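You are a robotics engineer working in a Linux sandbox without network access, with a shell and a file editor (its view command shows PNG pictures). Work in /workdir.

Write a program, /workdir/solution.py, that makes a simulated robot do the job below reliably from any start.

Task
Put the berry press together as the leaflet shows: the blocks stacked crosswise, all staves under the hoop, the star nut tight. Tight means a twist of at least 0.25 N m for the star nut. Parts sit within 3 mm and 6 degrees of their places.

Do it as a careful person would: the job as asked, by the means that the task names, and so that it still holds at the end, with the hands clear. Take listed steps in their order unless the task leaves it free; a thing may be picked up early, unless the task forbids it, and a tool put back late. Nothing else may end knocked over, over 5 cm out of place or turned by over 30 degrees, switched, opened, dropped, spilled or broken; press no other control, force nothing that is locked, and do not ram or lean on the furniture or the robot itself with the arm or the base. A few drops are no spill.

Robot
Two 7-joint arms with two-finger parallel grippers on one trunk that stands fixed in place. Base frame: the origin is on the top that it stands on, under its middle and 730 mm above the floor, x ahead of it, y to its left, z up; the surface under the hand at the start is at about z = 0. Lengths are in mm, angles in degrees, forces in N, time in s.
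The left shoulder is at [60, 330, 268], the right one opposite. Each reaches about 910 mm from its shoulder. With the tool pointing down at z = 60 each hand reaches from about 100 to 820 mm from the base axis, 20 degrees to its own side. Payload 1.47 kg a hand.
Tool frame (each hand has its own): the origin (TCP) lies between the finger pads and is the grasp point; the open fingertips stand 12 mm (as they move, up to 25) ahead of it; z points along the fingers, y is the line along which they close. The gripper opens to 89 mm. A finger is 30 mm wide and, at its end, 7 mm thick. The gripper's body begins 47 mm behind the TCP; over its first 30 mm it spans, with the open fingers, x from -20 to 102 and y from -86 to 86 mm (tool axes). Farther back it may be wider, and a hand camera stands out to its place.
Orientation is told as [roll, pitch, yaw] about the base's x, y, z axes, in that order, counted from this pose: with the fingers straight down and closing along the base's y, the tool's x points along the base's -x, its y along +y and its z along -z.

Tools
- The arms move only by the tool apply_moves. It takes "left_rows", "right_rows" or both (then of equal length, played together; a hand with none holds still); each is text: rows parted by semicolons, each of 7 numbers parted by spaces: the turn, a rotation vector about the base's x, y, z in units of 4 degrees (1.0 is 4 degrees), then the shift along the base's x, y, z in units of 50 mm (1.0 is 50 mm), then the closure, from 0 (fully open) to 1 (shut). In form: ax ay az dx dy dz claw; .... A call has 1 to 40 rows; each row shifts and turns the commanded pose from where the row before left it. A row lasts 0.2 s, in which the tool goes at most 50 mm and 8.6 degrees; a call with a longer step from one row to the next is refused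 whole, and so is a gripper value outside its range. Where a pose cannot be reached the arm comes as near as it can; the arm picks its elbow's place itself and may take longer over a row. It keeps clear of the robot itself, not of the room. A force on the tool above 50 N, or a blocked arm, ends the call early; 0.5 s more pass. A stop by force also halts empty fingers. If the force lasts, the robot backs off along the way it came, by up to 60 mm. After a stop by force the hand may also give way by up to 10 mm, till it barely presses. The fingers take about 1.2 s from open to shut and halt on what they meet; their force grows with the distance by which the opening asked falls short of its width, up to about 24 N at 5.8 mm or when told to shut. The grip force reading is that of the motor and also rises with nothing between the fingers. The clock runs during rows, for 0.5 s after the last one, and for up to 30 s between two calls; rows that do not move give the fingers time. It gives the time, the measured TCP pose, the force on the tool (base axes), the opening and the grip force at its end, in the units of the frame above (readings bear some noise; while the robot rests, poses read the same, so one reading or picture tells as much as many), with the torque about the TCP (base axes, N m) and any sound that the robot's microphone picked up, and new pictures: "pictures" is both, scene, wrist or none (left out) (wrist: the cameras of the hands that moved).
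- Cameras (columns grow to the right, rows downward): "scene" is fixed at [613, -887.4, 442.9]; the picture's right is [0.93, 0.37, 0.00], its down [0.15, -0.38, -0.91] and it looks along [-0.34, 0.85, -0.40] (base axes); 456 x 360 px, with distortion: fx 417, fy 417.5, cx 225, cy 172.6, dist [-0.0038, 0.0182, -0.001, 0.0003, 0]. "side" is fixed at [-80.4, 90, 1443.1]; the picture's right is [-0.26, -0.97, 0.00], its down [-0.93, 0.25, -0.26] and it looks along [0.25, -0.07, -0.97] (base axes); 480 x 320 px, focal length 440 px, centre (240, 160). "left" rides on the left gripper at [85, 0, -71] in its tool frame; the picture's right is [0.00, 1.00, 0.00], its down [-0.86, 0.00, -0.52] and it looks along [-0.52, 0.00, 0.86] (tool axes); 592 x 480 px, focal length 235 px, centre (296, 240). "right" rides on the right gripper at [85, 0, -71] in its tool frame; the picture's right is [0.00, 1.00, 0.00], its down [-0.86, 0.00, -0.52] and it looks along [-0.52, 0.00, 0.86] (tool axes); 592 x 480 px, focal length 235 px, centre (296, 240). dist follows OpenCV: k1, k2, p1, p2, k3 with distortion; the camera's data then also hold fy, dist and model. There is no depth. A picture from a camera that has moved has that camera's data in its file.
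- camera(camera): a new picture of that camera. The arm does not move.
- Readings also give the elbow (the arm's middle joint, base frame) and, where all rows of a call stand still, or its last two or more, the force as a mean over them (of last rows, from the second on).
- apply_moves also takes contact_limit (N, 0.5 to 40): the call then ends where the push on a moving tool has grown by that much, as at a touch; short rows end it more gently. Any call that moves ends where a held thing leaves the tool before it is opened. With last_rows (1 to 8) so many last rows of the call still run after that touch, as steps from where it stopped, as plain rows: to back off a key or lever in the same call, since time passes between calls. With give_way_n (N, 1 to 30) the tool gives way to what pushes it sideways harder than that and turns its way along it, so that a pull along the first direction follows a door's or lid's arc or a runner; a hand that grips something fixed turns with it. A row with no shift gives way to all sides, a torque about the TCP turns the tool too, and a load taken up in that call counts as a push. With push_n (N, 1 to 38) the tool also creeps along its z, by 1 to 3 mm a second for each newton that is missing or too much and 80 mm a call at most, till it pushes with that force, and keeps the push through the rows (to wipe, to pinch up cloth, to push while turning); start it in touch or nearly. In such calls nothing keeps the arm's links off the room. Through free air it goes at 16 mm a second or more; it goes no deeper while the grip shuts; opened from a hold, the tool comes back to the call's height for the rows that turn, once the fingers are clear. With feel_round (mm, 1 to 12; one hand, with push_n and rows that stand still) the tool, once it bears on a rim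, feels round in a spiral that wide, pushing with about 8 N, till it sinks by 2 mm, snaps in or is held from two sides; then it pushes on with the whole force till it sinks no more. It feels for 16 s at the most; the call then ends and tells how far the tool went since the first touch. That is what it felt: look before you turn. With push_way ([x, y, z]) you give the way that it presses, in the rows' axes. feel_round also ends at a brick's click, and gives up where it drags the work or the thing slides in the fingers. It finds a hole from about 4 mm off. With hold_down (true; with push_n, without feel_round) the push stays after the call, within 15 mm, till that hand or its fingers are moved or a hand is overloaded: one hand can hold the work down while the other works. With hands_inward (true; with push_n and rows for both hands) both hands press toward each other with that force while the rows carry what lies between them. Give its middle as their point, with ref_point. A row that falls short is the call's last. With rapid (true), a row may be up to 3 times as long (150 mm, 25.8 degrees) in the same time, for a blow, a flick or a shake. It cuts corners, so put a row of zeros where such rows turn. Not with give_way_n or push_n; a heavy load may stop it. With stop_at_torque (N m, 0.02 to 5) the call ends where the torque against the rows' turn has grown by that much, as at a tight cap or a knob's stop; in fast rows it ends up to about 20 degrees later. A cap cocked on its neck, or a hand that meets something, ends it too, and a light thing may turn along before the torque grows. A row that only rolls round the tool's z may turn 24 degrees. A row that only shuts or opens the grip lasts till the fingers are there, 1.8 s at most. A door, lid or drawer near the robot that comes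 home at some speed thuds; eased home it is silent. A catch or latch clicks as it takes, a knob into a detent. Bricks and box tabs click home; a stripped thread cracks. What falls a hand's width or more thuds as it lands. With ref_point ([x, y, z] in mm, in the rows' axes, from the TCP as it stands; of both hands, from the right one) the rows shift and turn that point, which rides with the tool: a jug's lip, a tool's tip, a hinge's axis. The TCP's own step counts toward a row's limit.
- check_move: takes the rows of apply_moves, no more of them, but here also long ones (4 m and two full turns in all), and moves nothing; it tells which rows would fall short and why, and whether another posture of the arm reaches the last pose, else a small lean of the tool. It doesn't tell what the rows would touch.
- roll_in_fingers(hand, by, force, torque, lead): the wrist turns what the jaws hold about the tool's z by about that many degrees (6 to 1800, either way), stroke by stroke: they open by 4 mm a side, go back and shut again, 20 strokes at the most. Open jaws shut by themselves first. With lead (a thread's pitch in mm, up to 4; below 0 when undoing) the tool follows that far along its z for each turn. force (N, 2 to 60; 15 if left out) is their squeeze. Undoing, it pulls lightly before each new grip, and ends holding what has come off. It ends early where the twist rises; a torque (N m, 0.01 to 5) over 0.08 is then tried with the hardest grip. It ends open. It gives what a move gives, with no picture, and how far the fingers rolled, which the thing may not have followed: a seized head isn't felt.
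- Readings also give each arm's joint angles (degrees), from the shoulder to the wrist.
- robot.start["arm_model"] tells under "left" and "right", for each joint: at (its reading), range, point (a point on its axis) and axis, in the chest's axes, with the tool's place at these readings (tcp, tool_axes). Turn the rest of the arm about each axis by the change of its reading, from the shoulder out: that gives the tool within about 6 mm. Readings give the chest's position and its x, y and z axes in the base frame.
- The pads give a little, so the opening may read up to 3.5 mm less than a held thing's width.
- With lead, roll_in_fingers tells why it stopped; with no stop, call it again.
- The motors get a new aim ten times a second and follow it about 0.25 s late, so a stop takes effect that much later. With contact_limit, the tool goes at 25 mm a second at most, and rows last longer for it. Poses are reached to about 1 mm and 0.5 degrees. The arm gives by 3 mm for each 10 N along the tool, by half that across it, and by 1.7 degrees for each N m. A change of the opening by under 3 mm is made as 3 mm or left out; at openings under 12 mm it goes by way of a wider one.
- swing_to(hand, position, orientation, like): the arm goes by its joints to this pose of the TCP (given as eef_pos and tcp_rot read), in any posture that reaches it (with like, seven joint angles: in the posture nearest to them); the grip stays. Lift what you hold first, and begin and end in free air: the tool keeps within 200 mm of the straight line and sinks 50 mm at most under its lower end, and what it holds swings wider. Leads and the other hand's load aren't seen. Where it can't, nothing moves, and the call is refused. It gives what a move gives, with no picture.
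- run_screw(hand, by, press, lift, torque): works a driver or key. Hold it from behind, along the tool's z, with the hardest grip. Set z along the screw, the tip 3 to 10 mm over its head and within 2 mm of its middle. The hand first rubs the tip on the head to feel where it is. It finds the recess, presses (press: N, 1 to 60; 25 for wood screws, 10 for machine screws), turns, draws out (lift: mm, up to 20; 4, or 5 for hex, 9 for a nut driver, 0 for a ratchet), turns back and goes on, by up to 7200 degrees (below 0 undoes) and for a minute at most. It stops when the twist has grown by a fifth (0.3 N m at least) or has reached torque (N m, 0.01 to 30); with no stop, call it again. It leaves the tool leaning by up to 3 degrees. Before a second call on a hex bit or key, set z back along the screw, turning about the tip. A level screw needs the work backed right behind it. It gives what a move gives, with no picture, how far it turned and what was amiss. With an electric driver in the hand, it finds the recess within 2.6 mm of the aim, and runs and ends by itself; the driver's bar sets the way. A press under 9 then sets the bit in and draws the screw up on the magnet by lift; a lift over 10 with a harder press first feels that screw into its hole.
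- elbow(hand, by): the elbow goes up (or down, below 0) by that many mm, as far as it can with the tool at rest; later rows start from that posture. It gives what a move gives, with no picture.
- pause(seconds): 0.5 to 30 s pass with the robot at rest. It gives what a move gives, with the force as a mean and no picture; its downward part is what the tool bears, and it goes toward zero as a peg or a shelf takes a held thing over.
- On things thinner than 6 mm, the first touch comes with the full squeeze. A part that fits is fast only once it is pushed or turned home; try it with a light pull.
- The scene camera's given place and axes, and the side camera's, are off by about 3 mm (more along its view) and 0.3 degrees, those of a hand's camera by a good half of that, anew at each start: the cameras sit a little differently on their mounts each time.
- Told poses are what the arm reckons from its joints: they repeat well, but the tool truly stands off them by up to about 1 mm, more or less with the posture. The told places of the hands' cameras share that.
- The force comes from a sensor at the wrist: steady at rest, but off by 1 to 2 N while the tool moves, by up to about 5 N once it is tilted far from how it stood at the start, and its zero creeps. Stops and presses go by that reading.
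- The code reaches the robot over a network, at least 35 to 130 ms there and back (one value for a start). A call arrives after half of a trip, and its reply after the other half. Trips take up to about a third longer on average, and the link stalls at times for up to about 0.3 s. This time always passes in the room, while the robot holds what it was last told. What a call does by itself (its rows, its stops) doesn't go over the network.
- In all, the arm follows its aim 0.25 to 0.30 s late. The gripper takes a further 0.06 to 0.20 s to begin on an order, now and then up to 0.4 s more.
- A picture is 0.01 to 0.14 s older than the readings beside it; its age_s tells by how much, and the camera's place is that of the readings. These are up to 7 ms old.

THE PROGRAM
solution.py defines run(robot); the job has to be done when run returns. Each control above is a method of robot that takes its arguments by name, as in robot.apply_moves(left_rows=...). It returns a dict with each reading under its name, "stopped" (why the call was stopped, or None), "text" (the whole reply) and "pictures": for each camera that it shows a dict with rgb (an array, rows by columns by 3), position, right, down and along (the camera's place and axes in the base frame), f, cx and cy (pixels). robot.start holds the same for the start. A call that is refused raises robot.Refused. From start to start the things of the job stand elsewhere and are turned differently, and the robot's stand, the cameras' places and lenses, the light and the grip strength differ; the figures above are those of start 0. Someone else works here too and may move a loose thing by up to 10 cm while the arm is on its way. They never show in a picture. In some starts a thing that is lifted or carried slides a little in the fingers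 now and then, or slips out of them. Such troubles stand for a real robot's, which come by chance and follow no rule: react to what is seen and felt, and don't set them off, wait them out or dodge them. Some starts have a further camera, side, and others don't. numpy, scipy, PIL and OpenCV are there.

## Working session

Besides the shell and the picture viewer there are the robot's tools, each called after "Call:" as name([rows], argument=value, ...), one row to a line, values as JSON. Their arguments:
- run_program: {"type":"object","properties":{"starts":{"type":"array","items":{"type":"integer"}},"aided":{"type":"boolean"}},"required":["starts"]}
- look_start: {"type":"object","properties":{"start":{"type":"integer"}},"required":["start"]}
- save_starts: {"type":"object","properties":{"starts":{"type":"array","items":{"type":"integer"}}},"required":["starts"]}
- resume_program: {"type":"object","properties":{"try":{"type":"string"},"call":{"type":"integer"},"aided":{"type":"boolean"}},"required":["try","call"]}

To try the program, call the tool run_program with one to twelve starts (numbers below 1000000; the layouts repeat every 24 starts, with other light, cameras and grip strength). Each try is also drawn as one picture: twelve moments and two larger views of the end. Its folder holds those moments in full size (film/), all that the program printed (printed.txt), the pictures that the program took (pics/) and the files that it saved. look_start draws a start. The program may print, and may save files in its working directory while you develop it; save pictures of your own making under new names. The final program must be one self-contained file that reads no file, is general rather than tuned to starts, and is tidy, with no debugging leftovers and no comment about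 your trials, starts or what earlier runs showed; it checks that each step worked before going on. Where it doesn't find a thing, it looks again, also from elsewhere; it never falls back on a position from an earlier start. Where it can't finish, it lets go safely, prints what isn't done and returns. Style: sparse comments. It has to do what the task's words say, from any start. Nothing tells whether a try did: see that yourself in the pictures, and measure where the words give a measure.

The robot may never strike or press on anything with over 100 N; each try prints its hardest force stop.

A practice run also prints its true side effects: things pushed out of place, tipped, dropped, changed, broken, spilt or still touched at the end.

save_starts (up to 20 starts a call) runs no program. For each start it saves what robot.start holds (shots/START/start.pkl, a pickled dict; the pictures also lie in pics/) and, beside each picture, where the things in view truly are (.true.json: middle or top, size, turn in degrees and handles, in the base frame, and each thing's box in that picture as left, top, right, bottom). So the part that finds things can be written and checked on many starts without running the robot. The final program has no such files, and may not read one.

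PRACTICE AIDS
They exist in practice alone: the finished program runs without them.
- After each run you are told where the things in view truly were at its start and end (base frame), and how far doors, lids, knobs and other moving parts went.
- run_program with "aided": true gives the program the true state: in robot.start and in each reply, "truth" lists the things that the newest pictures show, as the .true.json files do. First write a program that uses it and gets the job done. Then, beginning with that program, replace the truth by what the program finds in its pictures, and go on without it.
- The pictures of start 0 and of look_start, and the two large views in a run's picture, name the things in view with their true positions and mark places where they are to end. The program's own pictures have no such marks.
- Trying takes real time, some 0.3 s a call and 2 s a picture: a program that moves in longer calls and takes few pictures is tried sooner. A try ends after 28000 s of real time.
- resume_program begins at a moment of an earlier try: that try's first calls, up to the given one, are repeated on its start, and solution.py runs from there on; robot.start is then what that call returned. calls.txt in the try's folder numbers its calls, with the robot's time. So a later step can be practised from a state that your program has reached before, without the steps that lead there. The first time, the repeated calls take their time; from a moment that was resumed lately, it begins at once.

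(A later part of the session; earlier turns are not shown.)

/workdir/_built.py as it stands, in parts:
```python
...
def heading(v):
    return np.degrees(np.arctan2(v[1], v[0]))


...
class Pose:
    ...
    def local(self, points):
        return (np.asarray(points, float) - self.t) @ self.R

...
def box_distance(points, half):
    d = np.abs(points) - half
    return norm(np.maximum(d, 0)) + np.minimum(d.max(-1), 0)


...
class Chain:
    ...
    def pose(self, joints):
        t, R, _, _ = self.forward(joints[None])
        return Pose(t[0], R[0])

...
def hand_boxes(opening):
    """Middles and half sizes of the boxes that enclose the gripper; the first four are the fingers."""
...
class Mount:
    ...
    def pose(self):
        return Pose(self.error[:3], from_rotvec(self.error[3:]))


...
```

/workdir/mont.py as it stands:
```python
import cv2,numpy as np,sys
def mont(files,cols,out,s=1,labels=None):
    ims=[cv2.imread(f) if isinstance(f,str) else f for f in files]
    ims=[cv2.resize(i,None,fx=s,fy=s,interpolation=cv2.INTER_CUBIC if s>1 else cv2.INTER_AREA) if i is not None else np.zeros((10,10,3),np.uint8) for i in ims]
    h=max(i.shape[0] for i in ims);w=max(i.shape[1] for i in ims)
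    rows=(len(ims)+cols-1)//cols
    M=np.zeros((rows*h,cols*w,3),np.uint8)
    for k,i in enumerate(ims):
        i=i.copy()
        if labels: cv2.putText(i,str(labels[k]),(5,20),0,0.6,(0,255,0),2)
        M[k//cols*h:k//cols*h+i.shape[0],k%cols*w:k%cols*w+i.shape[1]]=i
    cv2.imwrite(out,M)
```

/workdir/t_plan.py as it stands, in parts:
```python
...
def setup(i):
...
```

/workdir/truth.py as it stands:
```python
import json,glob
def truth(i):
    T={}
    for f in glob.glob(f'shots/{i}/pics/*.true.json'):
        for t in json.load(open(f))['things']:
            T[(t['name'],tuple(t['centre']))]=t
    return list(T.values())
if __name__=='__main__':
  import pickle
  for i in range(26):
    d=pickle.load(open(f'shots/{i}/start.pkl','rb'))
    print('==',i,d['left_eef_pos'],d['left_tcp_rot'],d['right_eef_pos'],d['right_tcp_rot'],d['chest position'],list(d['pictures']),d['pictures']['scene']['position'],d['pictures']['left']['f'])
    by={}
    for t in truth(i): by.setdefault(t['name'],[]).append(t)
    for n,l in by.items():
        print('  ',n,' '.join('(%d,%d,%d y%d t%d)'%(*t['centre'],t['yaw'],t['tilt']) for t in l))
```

```bash
cd /workdir && cat src/j_job.py; cat harness.py; cat t_plan.py; cat par.sh; cat ed.py; cat dev.py
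```

```text
# ---------------------------------------------------------------- the job

PATIENCE = 20
TIGHT, PITCH = 0.45, 1.75
PECKS = np.r_[[vec(0, 0, 0)], polar(1.4, (0, 180, 90, 270)), polar(2.8, (0, 180)), polar(2, (45, 135, 225, 315)), polar(2.8, (90, 270))]


class Job:
    def __init__(self, robot):
        self.robot, self.scene = robot, Scene()
        self.arms = [Arm(robot, name) for name in HANDS]
        self.planner = Planner(self.arms, self.scene)
        self.pilot = Pilot(self.planner)
        self.watch = Watch(self.arms, self.scene, self.pilot)
        self.doubts, self.tries, self.tight = [], 0, False

    def work(self):
        self.watch.survey()
        attempts = collections.Counter()
        while self.scene.undone():
            progress = sum(bool(thing.seat) for thing in self.scene.parts)
            attempts[progress] += 1
            if attempts[progress] > PATIENCE:
                raise Trouble(f'no headway with the {self.scene.undone()[0].name}')
            try:
                self.recover()
                if self.scene.undone():
                    self.step(self.scene.undone()[0])
            except Lost as lost:
                self.doubts.append(lost.things)
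            except Trouble:
                pass

    def let_go(self):
        """Puts down what is still held and takes the hands away."""
        for arm in self.arms:
            for _ in range(3):
                with contextlib.suppress(Trouble):
                    if arm.load and not arm.empty:
                        self.put(arm, self.planner.put_down(arm, []))
        for arm in self.arms:
            with contextlib.suppress(Trouble):
                self.pilot.park(arm)

    def recover(self):
        """Notes what has slipped out of a hand, and finds what is no longer where it was."""
        for arm in self.arms:
            if arm.load:
                arm.grip(0)
                if arm.empty:
                    self.doubts.append([arm.load])
                    self.scene.things.remove(arm.load)
                    arm.load = None
        if self.doubts and not any(arm.load for arm in self.arms):
            self.watch.find_missing([thing.middle for things in self.doubts for thing in things])
            self.doubts.clear()

    def step(self, stage):
        for arm in self.arms:
            if arm.load:
                self.tries += 1
                wanted = arm.load.shape is stage.shape and self.tries < 4 and not self.doubts and not self.scene.intruders(arm.load)
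                return self.put(arm, self.planner.put_down(arm, self.scene.goals(stage) if wanted else []))
        move, self.tries = self.plan(stage), 0
        self.pick(move)
        self.put(move.arm, move.put)

    def plan(self, stage):
        scene, planner = self.scene, self.planner
        things = [thing for thing in scene.all(stage.shape) if not thing.seat]
        if not things:
            raise Lost([])
        intruders = scene.intruders()
        for margin in (3, 1, -1):
            if intruders:
                move = planner.clear_press(intruders, stage, margin)
            else:
                move = planner.next_move(things, scene.goals(stage), margin)
            if move:
                return move
        for arm in self.arms:
            arm.shunned.clear()
        raise Lost(intruders or things)

    def pick(self, move):
        arm, thing, way = move.arm, move.thing, move.pick
        width = way.grasp.width
        thing.pose = way.pose
        self.pilot.make_way(arm)
        arm.grip(way.opening)
        with arm.trying(way.hand):
            self.pilot.fly(arm, way.top, way.joints)
            if not arm.reaches(backed_off(way.hand), way.hand):
                raise Trouble(f'the {thing.shape.name} is out of reach this way')
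        views = [arm.look()]
        self.watch.confirm(arm, views[0])
        with arm.trying(way.hand):
            arm.go(backed_off(way.hand), contact_limit=8)
            views.append(arm.look())
            self.watch.refine(thing, views)
            hand = thing.pose @ way.grasp.pose
            if self.planner.space(arm, [thing]).gap(hand, width, way.opening) < min(0, way.gap - 1):
                raise Trouble(f'no room for the fingers at the {thing.shape.name}')
            arm.move(backed_off(hand, 35), backed_off(hand, 10), hand, pace=(5, 5, 2.5), contact_limit=4)
            if arm.pose.gap(hand)[0] > 3:
                raise Lost([thing])
            arm.grip(0)
            if not -5 < arm.opening - width < 3:
                arm.grip(way.opening)
                raise Lost([thing])
        arm.load, arm.hold, arm.width, arm.taken = thing, arm.pose.inv() @ thing.pose, arm.opening, way
        arm.hold.t[1] = way.grasp.pose.inv().t[1]
        thing.seat, thing.moves = None, thing.moves + 1
        near = backed_off(arm.aim)
        arm.go(backed_off(arm.aim, 24), near, raised(near, arm.carried), pace=(6, 15, 25))

    def put(self, arm, way):
        thing, stage, seat = arm.load, ASIDE, None
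        if isinstance(way.pose, Goal):
            stage, seat = way.pose.stage, way.pose.seat
        screwed = seat and thing.shape is NUT
        way = wound_back(arm, way) if screwed else way
        with arm.trying(way.hand):
            self.pilot.fly(arm, way.top, way.joints)
            if not arm.reaches(way.hand):
                raise Trouble(f'the {thing.shape.name} cannot be put down this way')
        target = self.line_up(arm, way, stage)
        self.lower(arm, target, stage)
        if seat and not stage.guided:
            self.trim(arm, target)
        if screwed:
            self.screw_on(arm, seat)
        else:
            self.release(arm, way, target)
            self.check(arm, thing, seat)

    def line_up(self, arm, way, stage):
        """Brings the load over its place by sight, and gives the pose that it is to have there."""
        thing, target = arm.load, way.pose.shifted(-EZ * stage.drop)
        in_press = self.scene.press.pose.inv() @ target
        space = self.planner.space(arm, [thing])
        for look in range(4):
            view = arm.look()
            self.watch.follow_load(arm, view)
            if stage is not ASIDE:
                target = self.watch.refine_press([view]) @ in_press
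            elif not look and not self.doubts:
                self.watch.confirm(arm, view)
            hand = target @ arm.hold.inv()
            lowest = hand.shifted(EZ * stage.drop)
            if max(lowest.gap(way.hand)) > 2.5:
                if min(space.gap(lowest, way.grasp.width, way.opening), space.ground_gap(lowest, way.grasp.width)) < 0:
                    raise Trouble(f'the {thing.shape.name} has slid in the fingers')
            hover = hand.shifted(EZ * stage.hover)
            error = max(arm.aim.gap(hover))
            if error > 0.3:
                arm.go(hover, contact_limit=8)
            if error < 2:
                break
        return target

    def lower(self, arm, target, stage):
        """Feels the load down into its place, trying all round where it catches on an edge."""
        tare, start = arm.force, arm.aim
        floor = start.t[2] - (arm.load.pose.t[2] - target.t[2]) - 25
        touches = []
        for peck in PECKS @ turn(EZ, heading(start.R[:, 0])).T:
            if touches:
                arm.go(*(Pose((*xy, max(touches) + 2.5), start.R) for xy in (arm.aim.t[:2], (start.t + peck)[:2])), pace=3)
            for _ in range(4):
                self.touch_down(arm, floor, 7 if touches and stage.guided else 3.5)
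                side = (arm.force - tare) * (1, 1, 0)
                if norm(side) > 1.5:
                    arm.shift(unit(side) * min(1.5, norm(side) / 5))
                if arm.load.pose.t[2] - target.t[2] < stage.drop:
                    return
                touches.append(arm.pose.t[2])
                if touches[-1] > min(touches[:-1], default=np.inf) - 1 and norm(side) < 1.5:
                    break
            if not stage.guided:
                return
        raise Trouble(f'the {arm.load.shape.name} does not go in')

    @staticmethod
    def touch_down(arm, floor, force=3.5):
        arm.shift(EZ * (floor - arm.aim.t[2]), pace=1.3, contact_limit=force)
        if arm.empty:
            raise Trouble(f'the {arm.load.shape.name} has slipped out')

    def trim(self, arm, target):
        """Sets the load down anew as long as the hand has come down beside its aim."""
        for _ in range(3):
            error = (target.t - arm.load.pose.t) * (1, 1, 0)
            if norm(error) < 0.8:
                return
            arm.move(arm.aim.shifted(2 * EZ), arm.aim.shifted(2 * EZ + 0.8 * error), pace=2, contact_limit=5)
            self.touch_down(arm, arm.aim.t[2] - 8)

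    @staticmethod
    def release(arm, way, target):
        thing, arm.load = arm.load, None
        thing.pose, thing.level = Pose((*thing.pose.t[:2], target.t[2]), target.R), True
        arm.grip(way.opening)
        arm.go(backed_off(arm.aim, 24), backed_off(arm.aim), pace=(6, 13))

    def check(self, arm, thing, seat):
        """Looks how the thing has come to lie; from all round, if it is not plainly in its seat."""
        views, released = [arm.look()], thing.pose
        if self.watch.review(thing, views) and thing.level:
            if not seat or np.less(misfit(thing, self.watch.refine_press(views) @ seat), GOOD_FIT).all():
                thing.seat = seat
                return
        thing.pose, thing.level = released, True
        if seat:
            self.watch.audit(self.watch.press_views(arm))
        if not seat or not self.watch.complete():
            raise Lost([thing])

    def screw_on(self, arm, seat):
        """Starts the nut on the thread, runs it down and makes sure that it has come to bear."""
        nut, home = arm.load, self.scene.press.pose @ seat
        arm.move(*(arm.aim.turned(turn(EZ, -by), nut.pose.t) for by in (90, 180, 270)), push_n=4, stop_at_torque=0.3)
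        held_at = arm.pose.t[2]
        arm.shift(EZ * 5, pace=1, contact_limit=4)
        if arm.empty or arm.pose.t[2] > held_at + 3:
            raise Trouble('the star nut did not take the thread')
        arm.load, nut.pose, nut.seat = None, home, seat
        for _ in range(3):
            for _ in range(6):
                arm.roll(900, torque=TIGHT, lead=PITCH)
                if 'rose to the torque' in (arm.stopped or '') or 'shut on nothing' in (arm.stopped or ''):
                    break
            tight, grip = 'rose to the torque' in (arm.stopped or ''), arm.aim
            excess = self.feel_top(arm, home.t[2] + NUT_HEIGHT)
            if excess < -10:
                nut.seat = None
                raise Lost([nut])
            self.tight = tight and excess < 4
            if self.tight:
                return
            arm.grip(70)
            arm.go(grip, pace=3, contact_limit=8)
            if tight:
                arm.roll(-360, torque=2 * TIGHT, lead=-PITCH)
        arm.go(backed_off(arm.aim), pace=8)

    @staticmethod
    def feel_top(arm, height):
        """Touches what is under the hand with shut fingers, and tells how far that stands above a height."""
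        arm.go(backed_off(arm.aim), pace=8)
        above = arm.aim
        arm.grip(0)
        arm.shift(EZ * (height - 12 + reach(0) - above.t[2]), pace=1.3, contact_limit=3)
        excess = arm.pose.t[2] - reach(0) - height
        arm.go(above, pace=8)
        return excess


def wound_back(arm, way):
    """The same way with the wrist turned back, so that it has nearly a whole turn ahead."""
    sense = np.sign(arm.chain.forward(way.joints[None])[3][0, 6, 2])
    back = 150 - sense * way.joints[6]
    spin = turn(EZ, back), way.pose.t
    wound = Way(way.pose.turned(*spin), way.grasp, way.cost)
    wound.opening, wound.top, wound.joints = way.opening, way.top.turned(*spin), way.joints + sense * back * np.eye(7)[6]
    return wound


ASIDE = Stage('aside', None, [], 12, 0, guided=False)


def run(robot):
    job = Job(robot)
    try:
        job.work()
    except Trouble as trouble:
        print(f'Stopped: {trouble}.')
    job.let_go()
    undone = [stage.name for stage in job.scene.undone()] + ['tightening the star nut'] * (not job.tight)
    print('Not done: ' + ', '.join(undone) if undone else 'The press is put together and the star nut is tight.')
import os
os.environ.setdefault('OMP_NUM_THREADS','1')
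import sys; sys.path.insert(0,'/workdir')
import dev,pickle,cv2,time,traceback,functools,numpy as np
cv2.setNumThreads(1)
S=dev.load(); globals().update({k:v for k,v in S.__dict__.items() if not k.startswith('__')})
open('built.py','w').write(dev.build())
LOG=open('log.txt','w'); T0=time.time(); ST=dict(n=0,t=0,truth={},pic=0,rt=0,job=None,view=None)
os.makedirs('ov',exist_ok=True)
def log(*a): print('%4d %5.0f %4.0f'%(ST['n'],ST['t'],time.time()-T0),*a,file=LOG,flush=True)
NAME={'round strainer':STRAINER,'half pressing plate':PLATE,'press block':BLOCK,'red thrust disc':DISC,'basket stave':STAVE}
def f1(v): return '('+' '.join('%.1f'%x for x in np.ravel(v))+')'
def desc(t):
    R=t.pose.R; return '%s %s y%.1f t%.1f sc%.2f%s'%(t.shape.name,f1(t.middle),heading(R[:,0]),angle(R[:,2],EZ),t.score,'L' if t.level else '')
def err(t):
    L=[k for k in ST['truth'] if NAME.get(k['name']) is t.shape]
    if not L: return ''
    k=min(L,key=lambda k:norm(np.array(k['centre'])-t.middle)); e=t.middle-k['centre']
    if norm(e)>25: return ''
    return 'ERR%s true y%s t%s'%(f1(e),k['yaw'],k['tilt'])
class Proxy:
    def __init__(s,r): s.r=r; s.start=r.start; s.Refused=r.Refused
    def __getattr__(s,name):
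        f=getattr(s.r,name)
        def call(**k):
            t=time.time(); ST['n']+=1
            try: r=f(**k)
            except s.r.Refused as e:
                log('   REFUSED',name,str(e)[:200]); raise
            ST['rt']+=time.time()-t; ST['t']=r.get('time',ST['t'])
            if name=='camera': ST['truth']=r.get('truth',[])
            hand=k.get('hand') or k.get('camera') or ('left' if 'left_rows' in k else 'right')
            if name=='check_move':
                if 'every row is in reach' not in r['text']: log('   CHECK',r['text'][:300])
            elif name!='camera':
                log('      .',name[:5],hand[0],f1(r[hand+'_eef_pos']),f1(r[hand+'_tcp_rot']),'F',f1(r[hand+'_wrist_force']),'op',r[hand+'_opening'],'j7 %.0f'%r[hand+'_joint angles'][6],(r.get('stopped') or '').replace('the force on the tool changed by as much as was asked','TOUCH').split('; the commanded')[0][:160])
                snd=[v for kk,v in r.items() if 'sound' in kk or 'heard' in kk]
                if snd: log('   SOUND',snd)
            return r
        return call
COL={'stave':(0,255,0),'block':(255,255,0),'base':(0,255,255)}
def overlay(view,tag,things=None):
    allt=ST['job'].scene.things; s=2
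    im=cv2.resize(view.rgb[...,::-1],None,fx=s,fy=s,interpolation=cv2.INTER_CUBIC)
    for t in things or allt:
        if not len(t.shape.points): continue
        m=Match(t,[view],allt)
        for u,v in view.project(t.pose(t.shape.points[m.index])):
            cv2.circle(im,(int(((u+.5)*s-.5)*16),int(((v+.5)*s-.5)*16)),16,COL.get(t.shape.name,(255,0,255)),-1,cv2.LINE_AA,4)
    cv2.imwrite('ov/%04d_%s.jpg'%(view.n,tag),im,[1,88])
def dump(tag):
    J=ST['job']
    d=dict(things=[(t.shape.name,t.pose.t,t.pose.R,t.score,t.level,t.moves,[(i,j) for i,st in enumerate(STAGES) for j,q in enumerate(st.seats) if q is t.seat]) for t in J.scene.things],
        arms=[dict(error=a.mount.error.copy(),white=a.mount.white,claw=a.claw,aim=(a.aim.t,a.aim.R),load=J.scene.things.index(a.load) if a.load in J.scene.things else None,hold=a.hold and (a.hold.t,a.hold.R),width=a.width) for a in J.arms],start={k:v for k,v in J.robot.start.items() if k!='pictures'})
    pickle.dump(d,open('ov/%04d_%s.state'%(ST['n'],tag),'wb'))
def wrap(cls,name,before=None,after=None):
    raw=cls.__dict__[name]; static=isinstance(raw,staticmethod); f=raw.__func__ if static else raw
    def g(*a,**k):
        c=before(*a,**k) if before else None
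        try: r=f(*a,**k)
        except Trouble as e:
            if after: after(c,e,*a,**k)
            raise
        if after: after(c,r,*a,**k)
        return r
    setattr(cls,name,staticmethod(g) if static else g)
def a_look(c,v,arm):
    v.n=ST['n']; ST['view']=v
    pickle.dump(dict(jpg=cv2.imencode('.png',v.rgb)[1],told=(v.told.t,v.told.R),f=v.f,centre=v.centre,tool=(v.tool.t,v.tool.R),opening=arm.opening,hand=arm.name,error=arm.mount.error.copy(),white=arm.mount.white,truth=ST['truth'],hold=arm.load and (arm.load.shape.name,arm.hold.t,arm.hold.R,arm.taken.hand.R),things=[(t.shape.name,t.pose.t,t.pose.R,t.level,bool(t.seat)) for t in ST['job'].scene.things]),open('ov/%04d.view'%v.n,'wb'))
wrap(Arm,'look',after=a_look)
def a_survey(c,r,w,*a,**k):
    log('SURVEY',r or '',[f1(a.mount.error*[1,1,1,10,10,10]) for a in w.arms],'missing',[(s.name,w.scene.missing(s)) for s in (RACK,BOARD,*PARTS) if w.scene.missing(s)])
    for t in w.scene.things[1:]:
        if t not in c: log('    ',desc(t),err(t))
wrap(Watch,'survey',lambda w:[],a_survey)
wrap(Watch,'find_missing',lambda w,*a,**k:(log('FIND',a and a[0]),list(w.scene.things))[1],a_survey)
def a_gone(c,r,w,things,views,*a):
    if r: log('  GONE',[desc(t) for t in r]); overlay(views[-1],'gone')
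wrap(Watch,'gone',after=a_gone)
def a_refine(c,r,w,t,views):
    log('   refine',desc(t),'moved',f1(t.pose.t-c.t),'%.1f'%c.gap(t.pose)[1],err(t),r or ''); overlay(views[-1],'refine',[t])
wrap(Watch,'refine',lambda w,t,v:t.pose,a_refine)
wrap(Watch,'review',lambda w,t,v:t.pose,a_refine)
wrap(Watch,'audit',lambda w,v:log('AUDIT',len(v)),lambda c,r,w,v:[log('    ',desc(t),'seat' if t.seat else 'LOOSE',err(t),r or '') for t in w.scene.parts if norm((t.middle-w.scene.press.pose.t)[:2])<110 and not t.seat])
def a_press(c,r,w,views): log('   press moved',f1(w.scene.press.pose.t-c.t),'%.2f'%c.gap(w.scene.press.pose)[1],r if isinstance(r,Exception) else f1(np.r_[r.t,rotvec(r.R)]))
wrap(Watch,'refine_press',lambda w,v:w.scene.press.pose,a_press)
def a_load(c,r,w,arm,view):
    d=arm.hold@c.inv(); t=arm.load
    log('   load',desc(t),'in hand',f1(arm.hold(t.shape.middle)-c(t.shape.middle)),f1(rotvec(d.R)),err(t)); overlay(view,'load',[t,w.scene.press])
wrap(Watch,'follow_load',lambda w,arm,v:arm.hold,a_load)
def a_plan(c,m,j,st):
    if isinstance(m,Exception): return log('PLAN failed',st.name,m)
    log('PLAN',st.name,'%.1fs'%(time.time()-c),desc(m.thing),m.arm.name,'final' if isinstance(m.put.pose,Goal) else 'ASIDE','to',f1(m.put.pose.t),'gap %.1f %.1f'%(m.pick.gap,m.put.gap),'cost %.1f %.1f %.1f'%(m.pick.cost,m.pick.grasp.cost,m.put.cost),'w',m.pick.grasp.width,'op',m.pick.opening,m.put.opening,'tilt %d %d'%(angle(m.pick.hand.R[:,2],-EZ),angle(m.put.hand.R[:,2],-EZ)))
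wrap(Job,'plan',lambda j,st:(dump('plan'),time.time())[1],a_plan)
def a_lower(c,r,j,arm,target,stage): log('  LOWER',r or '','calls',ST['n']-c[0],'height %.1f'%(arm.load.pose.t[2]-target.t[2]),'side',f1((arm.aim.t-c[1])[:2]))
wrap(Job,'lower',lambda j,arm,*a:(ST['n'],arm.aim.t),a_lower)
def a_check(c,r,j,arm,t,seat):
    log('  CHECK',desc(t),'seated' if t.seat else 'NOT SEATED' if seat else 'aside',f1(misfit(t,j.scene.press.pose@seat)) if seat else '',err(t),r or '')
wrap(Job,'check',after=a_check)
class Abort(Exception): pass
def b_step(j,st):
    n=sum(bool(t.seat) for t in j.scene.parts); ST['best']=max(ST.get('best',0),n); ST.setdefault('cnt',collections.Counter())[n]+=1
    if n<ST['best']-ST.get('back',2) or ST['cnt'][n]>ST.get('limit',9) or n>=ST.get('upto',99): raise Abort('%d seated, best %d'%(n,ST['best']))
wrap(Job,'step',b_step,lambda c,r,*a:r and log('TROUBLE',r))
wrap(Job,'recover',after=lambda c,r,*a:r and log('TROUBLE in recover',r))
wrap(Planner,'put_down',lambda p,arm,goals:log('  REPLAN put',len(goals)))
def b_roll(*a,**k):
    if ST.get('noroll'): raise Abort('nut engaged')
wrap(Arm,'roll',b_roll)
wrap(Job,'feel_top',after=lambda c,r,*a:log('  NUT TOP',r))
AIM=open('aim.txt','w')
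wrap(Arm,'move',after=lambda c,r,a,*p,**k:print(ST['n'],a.name,int(r is True),int('contact_limit' in k),int(bool(a.load)),*np.round(np.r_[a.aim.t,a.pose.t-a.aim.t,rotvec(a.pose.R@a.aim.R.T)],2),file=AIM,flush=True))
wrap(Job,'trim',lambda j,arm,t:(ST['n'],arm.load.pose.t-t.t),lambda c,r,j,arm,t:log('  TRIM',ST['n']-c[0],f1(c[1]),f1(arm.load.pose.t-t.t)))
init=Job.__init__
def init2(s,r): init(s,r); ST['job']=s
Job.__init__=init2
SH={s.name:s for s in (STAND,PRESS,UNDERLAY,RACK,BOARD,HOOP,STRAINER,DISC,PLATE,NUT,BLOCK,STAVE)}
def restore(J,d):
    J.scene.things[:]=[]
    for n,t,R,sc,lv,mv,seat in d['things']:
        k=Thing(SH[n],Pose(t,Rotation.from_matrix(R).as_matrix()),sc); k.level,k.moves=lv,mv; k.seat=STAGES[seat[0][0]].seats[seat[0][1]] if seat else None; J.scene.things.append(k)
    J.scene.shift_press(J.scene.press.pose)
    for k in J.scene.things:
        if k.seat and 'snap' in ST: k.pose=J.scene.press.pose@k.seat
    for a,e in zip(J.arms,d['arms']):
        a.mount.error,a.mount.white,a.claw,a.aim,a.width=e['error'],e['white'],e['claw'],Pose(*e['aim']),e['width']
        a.aim=a.pose if max(a.aim.gap(a.pose))>3 else a.aim
        if e['load'] is not None: a.load,a.hold=J.scene.things[e['load']],Pose(*e['hold'])
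def main(robot,state=None):
    robot=Proxy(robot)
    if state:
        d=pickle.load(open(state,'rb')); robot.start={**d['start'],**robot.start}; ST['n']=int(os.path.basename(state)[:4])
        Watch.survey=lambda w:restore(ST['job'],d)
    try: S.run(robot)
    except Abort as e:
        log('ABORT',e); print('ABORT',e)
    except Exception:
        log('CRASH',traceback.format_exc()); print('CRASH')
    log('END','undone',[s.name for s in ST['job'].scene.undone()],'robot time %.0f'%ST['rt'])
from vt import *
import sys,types
class FakeRobot:
    def __init__(s,i): s.start=pickle.load(open(f'shots/{i}/start.pkl','rb'))
def setup(i):
    L,E=pickle.load(open(f'/workdir/data/found{i}.pkl','rb')); K=[Thing(SH[n],Pose(t,R),s) for n,t,R,s in L]
    J=Job(FakeRobot(i)); sc=J.scene; sc.things=K
    p=sc.press; p.pose=flat(*p.pose.t[:2],8,heading(p.pose.R[:,0])); sc.mat.pose.t[2]=0
    for k in sc.parts:
        R=lying(k.pose.R)
        if norm(rotvec(R@k.pose.R.T))<3.5:
            k.pose=k.pose.turned(R@k.pose.R.T,k.middle); d=sc.ground(k.middle)-k.skin[:,2].min()
            if abs(d)<4: k.pose=k.pose.shifted(EZ*d)
    return J
def go(i,verbose,stop=None):
    J=setup(i); sc=J.scene
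    t00=time.time(); txt=''
    while J.undone():
        st=J.undone()[0]; t0=time.time()
        try: m=J.plan(st)
        except Trouble as e:
            things=e.things; G=sc.goals(st)
            if stop: return J
            txt+=' FAIL(%s %s)'%(st.shape.name,[t.middle.round() for t in things]); things[0].seat=G[0].seat; things[0].pose=G[0].shifted(-EZ*st.drop); continue
        th=m.thing; final=isinstance(m.put.pose,Goal)
        if verbose: print('%.1fs'%(time.time()-t0),desc(th),m.arm.name,'final' if final else 'aside %s'%m.put.pose.t.round(),'gap %.1f %.1f'%(m.pick.gap,m.put.gap),'cost %.1f %.1f %.1f'%(m.pick.cost,m.pick.grasp.cost,m.put.cost),'w',m.pick.grasp.width,'op',m.pick.opening,m.put.opening,'tilt %d %d'%(angle(m.pick.hand.R[:,2],-EZ),angle(m.put.hand.R[:,2],-EZ)))
        txt+=' %s%s%d%s'%(th.shape.name[:1] if th.shape is not NUT else 'N',m.arm.name[0].upper(),m.cost,'' if final else '*')+('!' if m.pick.gap<3 else '')
        th.moves+=1
        if final: th.pose=m.put.pose.shifted(-EZ*st.drop); th.seat=m.put.pose.seat
        else: th.pose=m.put.pose; th.seat=None
    print(i,'%.0fs'%(time.time()-t00),txt,flush=True)
if __name__=='__main__':
    for i in sys.argv[1:]: go(int(i),len(sys.argv)==2)
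export OMP_NUM_THREADS=1 OPENBLAS_NUM_THREADS=1
p=$1; shift; a=(); b=(); k=0
for x in "$@"; do if (( k%2 )); then b+=($x); else a+=($x); fi; k=$((k+1)); done
python $p ${a[@]} > v/o1.txt 2>&1 & python $p ${b[@]} > v/o2.txt 2>&1; wait; cat v/o1.txt v/o2.txt
def sub(f,a,b,c=1):
    f='/workdir/'+f; s=open(f).read(); assert s.count(a)>=1,(f,a); open(f,'w').write(s.replace(a,b,c))
def between(f,a,b,new):
    f='/workdir/'+f; s=open(f).read(); i=s.index(a); j=s.index(b,i) if b else len(s); open(f,'w').write(s[:i]+new+s[j:])
A,B,C,D,E,F,G,H,I,J=['src/'+n+'.py' for n in 'a_base b_arm c_shapes d_vision e_search f_plan g_scene h_pilot i_watch j_job'.split()]
import sys,glob,pickle,types,time
import numpy as np, cv2
np.set_printoptions(precision=2,suppress=True,linewidth=170)
def build():
    return '\n\n'.join(open(f).read() for f in sorted(glob.glob('/workdir/src/*.py')))
def load():
    m=types.ModuleType('sol'); src=build(); open('/workdir/_built.py','w').write(src); exec(compile(src,'/workdir/_built.py','exec'),m.__dict__); sys.modules['sol']=m; return m
OFF={6:(0,100),8:(0,100),9:(-50,150),10:(-50,50),13:(0,50),15:(0,100),19:(0,100),21:(0,100),23:(-50,150)}
def off(i): return np.array([*OFF.get(i%24,(0,0)),0.])
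def data(i): return pickle.load(open(f'/workdir/data/{i}.pkl','rb'))
```

```bash
cd /workdir && cat vt.py | head -40; cat > t_gap.py <<'EOF'
from t_plan import *
for i in range(24):
    J=setup(i); sc=J.scene; b=sc.all(BOARD)[0]
    pts=b.pose(vec(*itertools.product(range(-210,211,4),range(-152,153,4),[2])))
    g=[]
    for p in ROUNDS[0]:
        m,h=hand_boxes(89); loc=p.local(pts)
        g.append(min(box_distance(loc-a,c).min() for a,c in zip(m,h)))
    print(i,b.pose.t.round(),'yaw %.0f'%heading(b.pose.R[:,0]),'normal',b.pose.R[:,2].round(2),'top %.0f'%pts[:,2].max(),np.round(g)[[6,7,8,15,16,17]],min(g).round())
EOF
python t_gap.py
```

```text
import dev,pickle,time,cv2,numpy as np
from mont import mont
S=dev.load(); globals().update({k:v for k,v in S.__dict__.items() if not k.startswith('__')})
from truth import truth
def mkview(p,M):
    tool=Pose(p['pos'],Rotation.from_euler('xyz',p['rot'],degrees=True).as_matrix()@DOWN)
    v=View(p,M[p['hand']],tool,p['opening']); v.tag=p.get('tag'); return v
def views_of(i):
    M={h:Mount() for h in HANDS}
    return [mkview(p,M) for p in dev.data(i)],M
COL={'stave':(0,255,0),'block':(255,255,0),'base':(0,255,255)}
def draw(view,things,s=2,mask=True):
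    im=view.rgb[...,::-1].copy()
    if mask: im[~view.free]=(im[~view.free]*.6+(60,0,0)).astype(np.uint8)
    im=cv2.resize(im,None,fx=s,fy=s,interpolation=cv2.INTER_CUBIC)
    for t in things:
        m=Match(t,[view],things)
        for u,v in view.project(t.pose(t.shape.points[m.index])):
            cv2.circle(im,(int(((u+.5)*s-.5)*16),int(((v+.5)*s-.5)*16)),14,COL.get(t.shape.name,(255,0,255)),-1,cv2.LINE_AA,4)
    return im
def desc(t):
    R=t.pose.R; return '%-11s %s yaw %6.1f tilt %5.1f sc %.2f'%(t.shape.name,t.pose.t.round(1),heading(R[:,0]),angle(R[:,2],EZ),t.score)
SH={s.name:s for s in (STAND,PRESS,UNDERLAY,RACK,BOARD,HOOP,STRAINER,DISC,PLATE,NUT,BLOCK,STAVE)}
def found(i):
    V,M=views_of(i); L,E=pickle.load(open(f'/workdir/data/found{i}.pkl','rb'))
    for h in M: M[h].error=E[h]
    return V,[Thing(SH[n],Pose(t,R),s) for n,t,R,s in L]
0 [ 672. -105.  135.] yaw -95 normal [-0.87  0.07  0.5 ] top 269 [262. 162. 100.  98.  72.  82.] 72.0
1 [ 661. -123.  135.] yaw -95 normal [-0.86  0.07  0.5 ] top 269 [274. 165.  96.  81.  64.  74.] 64.0
2 [ 674. -123.  136.] yaw -84 normal [-0.86 -0.1   0.5 ] top 270 [257. 142.  69. 125.  99.  85.] 69.0
3 [667. -30. 135.] yaw -92 normal [-0.86  0.03  0.5 ] top 268 [194. 115.  86. 141.  75.  77.] 75.0
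4 [640. -38. 135.] yaw -88 normal [-0.87 -0.03  0.5 ] top 268 [177.  84.  52. 129.  63.  59.] 52.0
5 [ 658. -129.  135.] yaw -94 normal [-0.87  0.07  0.5 ] top 269 [277. 165.  94.  77.  62.  72.] 62.0
6 [674.  48. 136.] yaw -100 normal [-0.85  0.15  0.5 ] top 269 [175. 118.  96. 182.  87.  56.] 56.0
7 [ 669. -110.  136.] yaw -87 normal [-0.87 -0.04  0.5 ] top 269 [250. 140.  74. 118.  89.  83.] 74.0
8 [671. -27. 135.] yaw -91 normal [-0.87  0.01  0.49] top 269 [189. 110.  85. 149.  81.  81.] 81.0
9 [590.  13. 135.] yaw -88 normal [-0.86 -0.03  0.5 ] top 268 [111.  29.  12. 142.  46.  18.] 12.0
10 [626.  19. 136.] yaw -94 normal [-0.86  0.06  0.5 ] top 269 [138.  63.  50. 149.  57.  35.] 35.0
11 [665. -97. 136.] yaw -83 normal [-0.86 -0.11  0.5 ] top 269 [228. 117.  57. 135.  96.  81.] 57.0
12 [671. -74. 135.] yaw -99 normal [-0.85  0.14  0.5 ] top 268 [248. 162. 110.  99.  55.  74.] 55.0
13 [ 653. -116.  135.] yaw -98 normal [-0.86  0.12  0.5 ] top 268 [271. 164.  97.  69.  49.  65.] 49.0
14 [668. -77. 136.] yaw -84 normal [-0.86 -0.09  0.5 ] top 269 [215. 114.  64. 143.  97.  85.] 64.0
15 [643. -17. 136.] yaw -87 normal [-0.86 -0.05  0.5 ] top 268 [158.  74.  52. 148.  75.  64.] 52.0
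16 [665. -36. 136.] yaw -90 normal [-0.87  0.01  0.49] top 269 [192. 109.  79. 141.  77.  78.] 77.0
17 [664. -11. 134.] yaw -88 normal [-0.86 -0.03  0.5 ] top 267 [167.  88.  74. 163.  92.  82.] 74.0
18 [ 657. -118.  135.] yaw -94 normal [-0.86  0.07  0.5 ] top 268 [267. 158.  89.  82.  61.  70.] 61.0
19 [660.  58. 137.] yaw -88 normal [-0.87 -0.03  0.5 ] top 271 [120.  67.  71. 211. 121.  79.] 67.0
20 [654. -47. 136.] yaw -90 normal [-0.87  0.    0.49] top 269 [195. 104.  69. 127.  67.  68.] 67.0
21 [666.   2. 136.] yaw -89 normal [-0.87 -0.02  0.5 ] top 269 [161.  86.  78. 170.  94.  81.] 78.0
22 [656. -68. 136.] yaw -85 normal [-0.87 -0.07  0.49] top 269 [204. 104.  56. 135.  84.  74.] 56.0
23 [616.  98. 136.] yaw -85 normal [-0.86 -0.08  0.5 ] top 269 [ 60.  22.  33. 236. 120.  53.] 22.0
```

```bash
cd /workdir && ls runs | tail -12; cat rl.py; cat brief; cat lg
```

```text
027_start0
027_start2
028_start3
028_start4
028_start5
028_start6
029_start3
030_start3
031_start3
031_start7
031_start8
031_start9
from vt import *
import glob,os
def f1(v): return '('+' '.join('%.1f'%x for x in np.ravel(v))+')'
class FR:
    def __init__(s,st): s.start=st
def state(run,n):
    f=[f for f in sorted(glob.glob(f'runs/{run}/ov/*.state')) if int(os.path.basename(f)[:4])<=n][-1]
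    d=pickle.load(open(f,'rb')); J=Job(FR(d['start'])); J.scene.things[:]=[]
    for n,t,R,sc,lv,mv,seat in d['things']:
        k=Thing(SH[n],Pose(t,R),sc); k.level,k.moves=lv,mv; k.seat=STAGES[seat[0][0]].seats[seat[0][1]] if seat else None; J.scene.things.append(k)
    for a,e in zip(J.arms,d['arms']):
        a.mount.error,a.mount.white,a.claw,a.aim,a.width=e['error'],e['white'],e['claw'],Pose(*e['aim']),e['width']
    return J
def view(run,n,J=None):
    d=pickle.load(open(f'runs/{run}/ov/%04d.view'%n,'rb')); t,R=d['told']
    if J: m=J.arms[HANDS.index(d['hand'])].mount
    else: m=Mount(); m.error,m.white=d['error'],d['white']
    v=View(dict(position=t,right=R[:,0],down=R[:,1],along=R[:,2],f=d['f'],cx=d['centre'][0]+.5,cy=d['centre'][1]+.5,rgb=cv2.imdecode(d['jpg'],1)),m,Pose(*d['tool']),d['opening']); v.truth=d['truth']; v.hand=d['hand']; v.n=n
    return v
def numbers(run): return [int(os.path.basename(f)[:4]) for f in sorted(glob.glob(f'runs/{run}/ov/*.view'))]
def near(J,p,shape=None): return min([t for t in J.scene.things if shape in (None,t.shape)],key=lambda t:norm(t.middle-p))
def scene_at(run,n):
    """job with the scene as it was at view n, and the view"""
    d=pickle.load(open(f'runs/{run}/ov/%04d.view'%n,'rb')); J=state(run,max(n,int(os.path.basename(sorted(glob.glob(f'runs/{run}/ov/*.state'))[0])[:4])))
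    J.scene.things[:]=[]
    for nm,t,R,lv,seat in d['things']:
        k=Thing(SH[nm],Pose(t,R)); k.level=lv; k.seat=seat or None; J.scene.things.append(k)
    v=view(run,n,J); arm=J.arms[HANDS.index(d['hand'])]; arm.pose=arm.aim=v.tool; arm.opening=d['opening']; arm.load=None
    if d['hold']:
        nm,t,R,TR=d['hold']; arm.hold=Pose(t,R); arm.load=near(J,(v.tool@arm.hold)(SH[nm].middle),SH[nm]); arm.load.pose=v.tool@arm.hold
        arm.taken=Way(Pose(R=TR),Grasp(Pose(),0),0)
    return J,arm,v
NAME={'round strainer':STRAINER,'half pressing plate':PLATE,'press block':BLOCK,'red thrust disc':DISC,'basket stave':STAVE}
def err(t,truth):
    L=[k for k in truth if NAME.get(k['name']) is t.shape]
    if not L: return None
    k=min(L,key=lambda k:norm(np.array(k['centre'])-t.middle)); e=t.middle-k['centre']
    return e if norm(e)<30 else None
#!/bin/bash
# brief run... : troubles and odd things
for r in "$@"; do echo "== $r"; awk '
/TROUBLE|REFUSED|FIND|GONE|AUDIT|ABORT|CRASH|END|REPLAN|SOUND|NOT SEATED|PLAN failed|NUT TOP|LOOSE|SURVEY/ {print substr($0,1,190); next}
/LOWER/ { for(i=1;i<=NF;i++) if($i=="calls" && $(i+1)>3) print substr($0,1,150); next}
/ PLAN / { if ($0 ~ /ASIDE/ && $0 !~ /PLAN staves/) print substr($0,1,190); else { match($0,/ [0-9.]+s /); if (substr($0,RSTART+1,RLENGTH-3)+0>15) print substr($0,1,190)} }
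/ CHECK .* seated \(/ { match($0,/seated \([0-9.]+ [0-9.]+/); split(substr($0,RSTART+8,RLENGTH-8),a," "); if (a[1]>2.0||a[2]>3) print substr($0,1,160)}
' runs/$r/log.txt; done
#!/bin/bash
# lg run from to [all]
f=runs/$1/log.txt
if [ -n "$4" ]; then awk -v a=$2 -v b=$3 '$1>=a && $1<=b' $f | cut -c1-200; else awk -v a=${2:-0} -v b=${3:-99999} '$1>=a && $1<=b' $f | grep -v '^.\{15\}       \.' | grep -v "press moved\|CHECK [lr][ei][fg]" | cut -c1-200; fi
```

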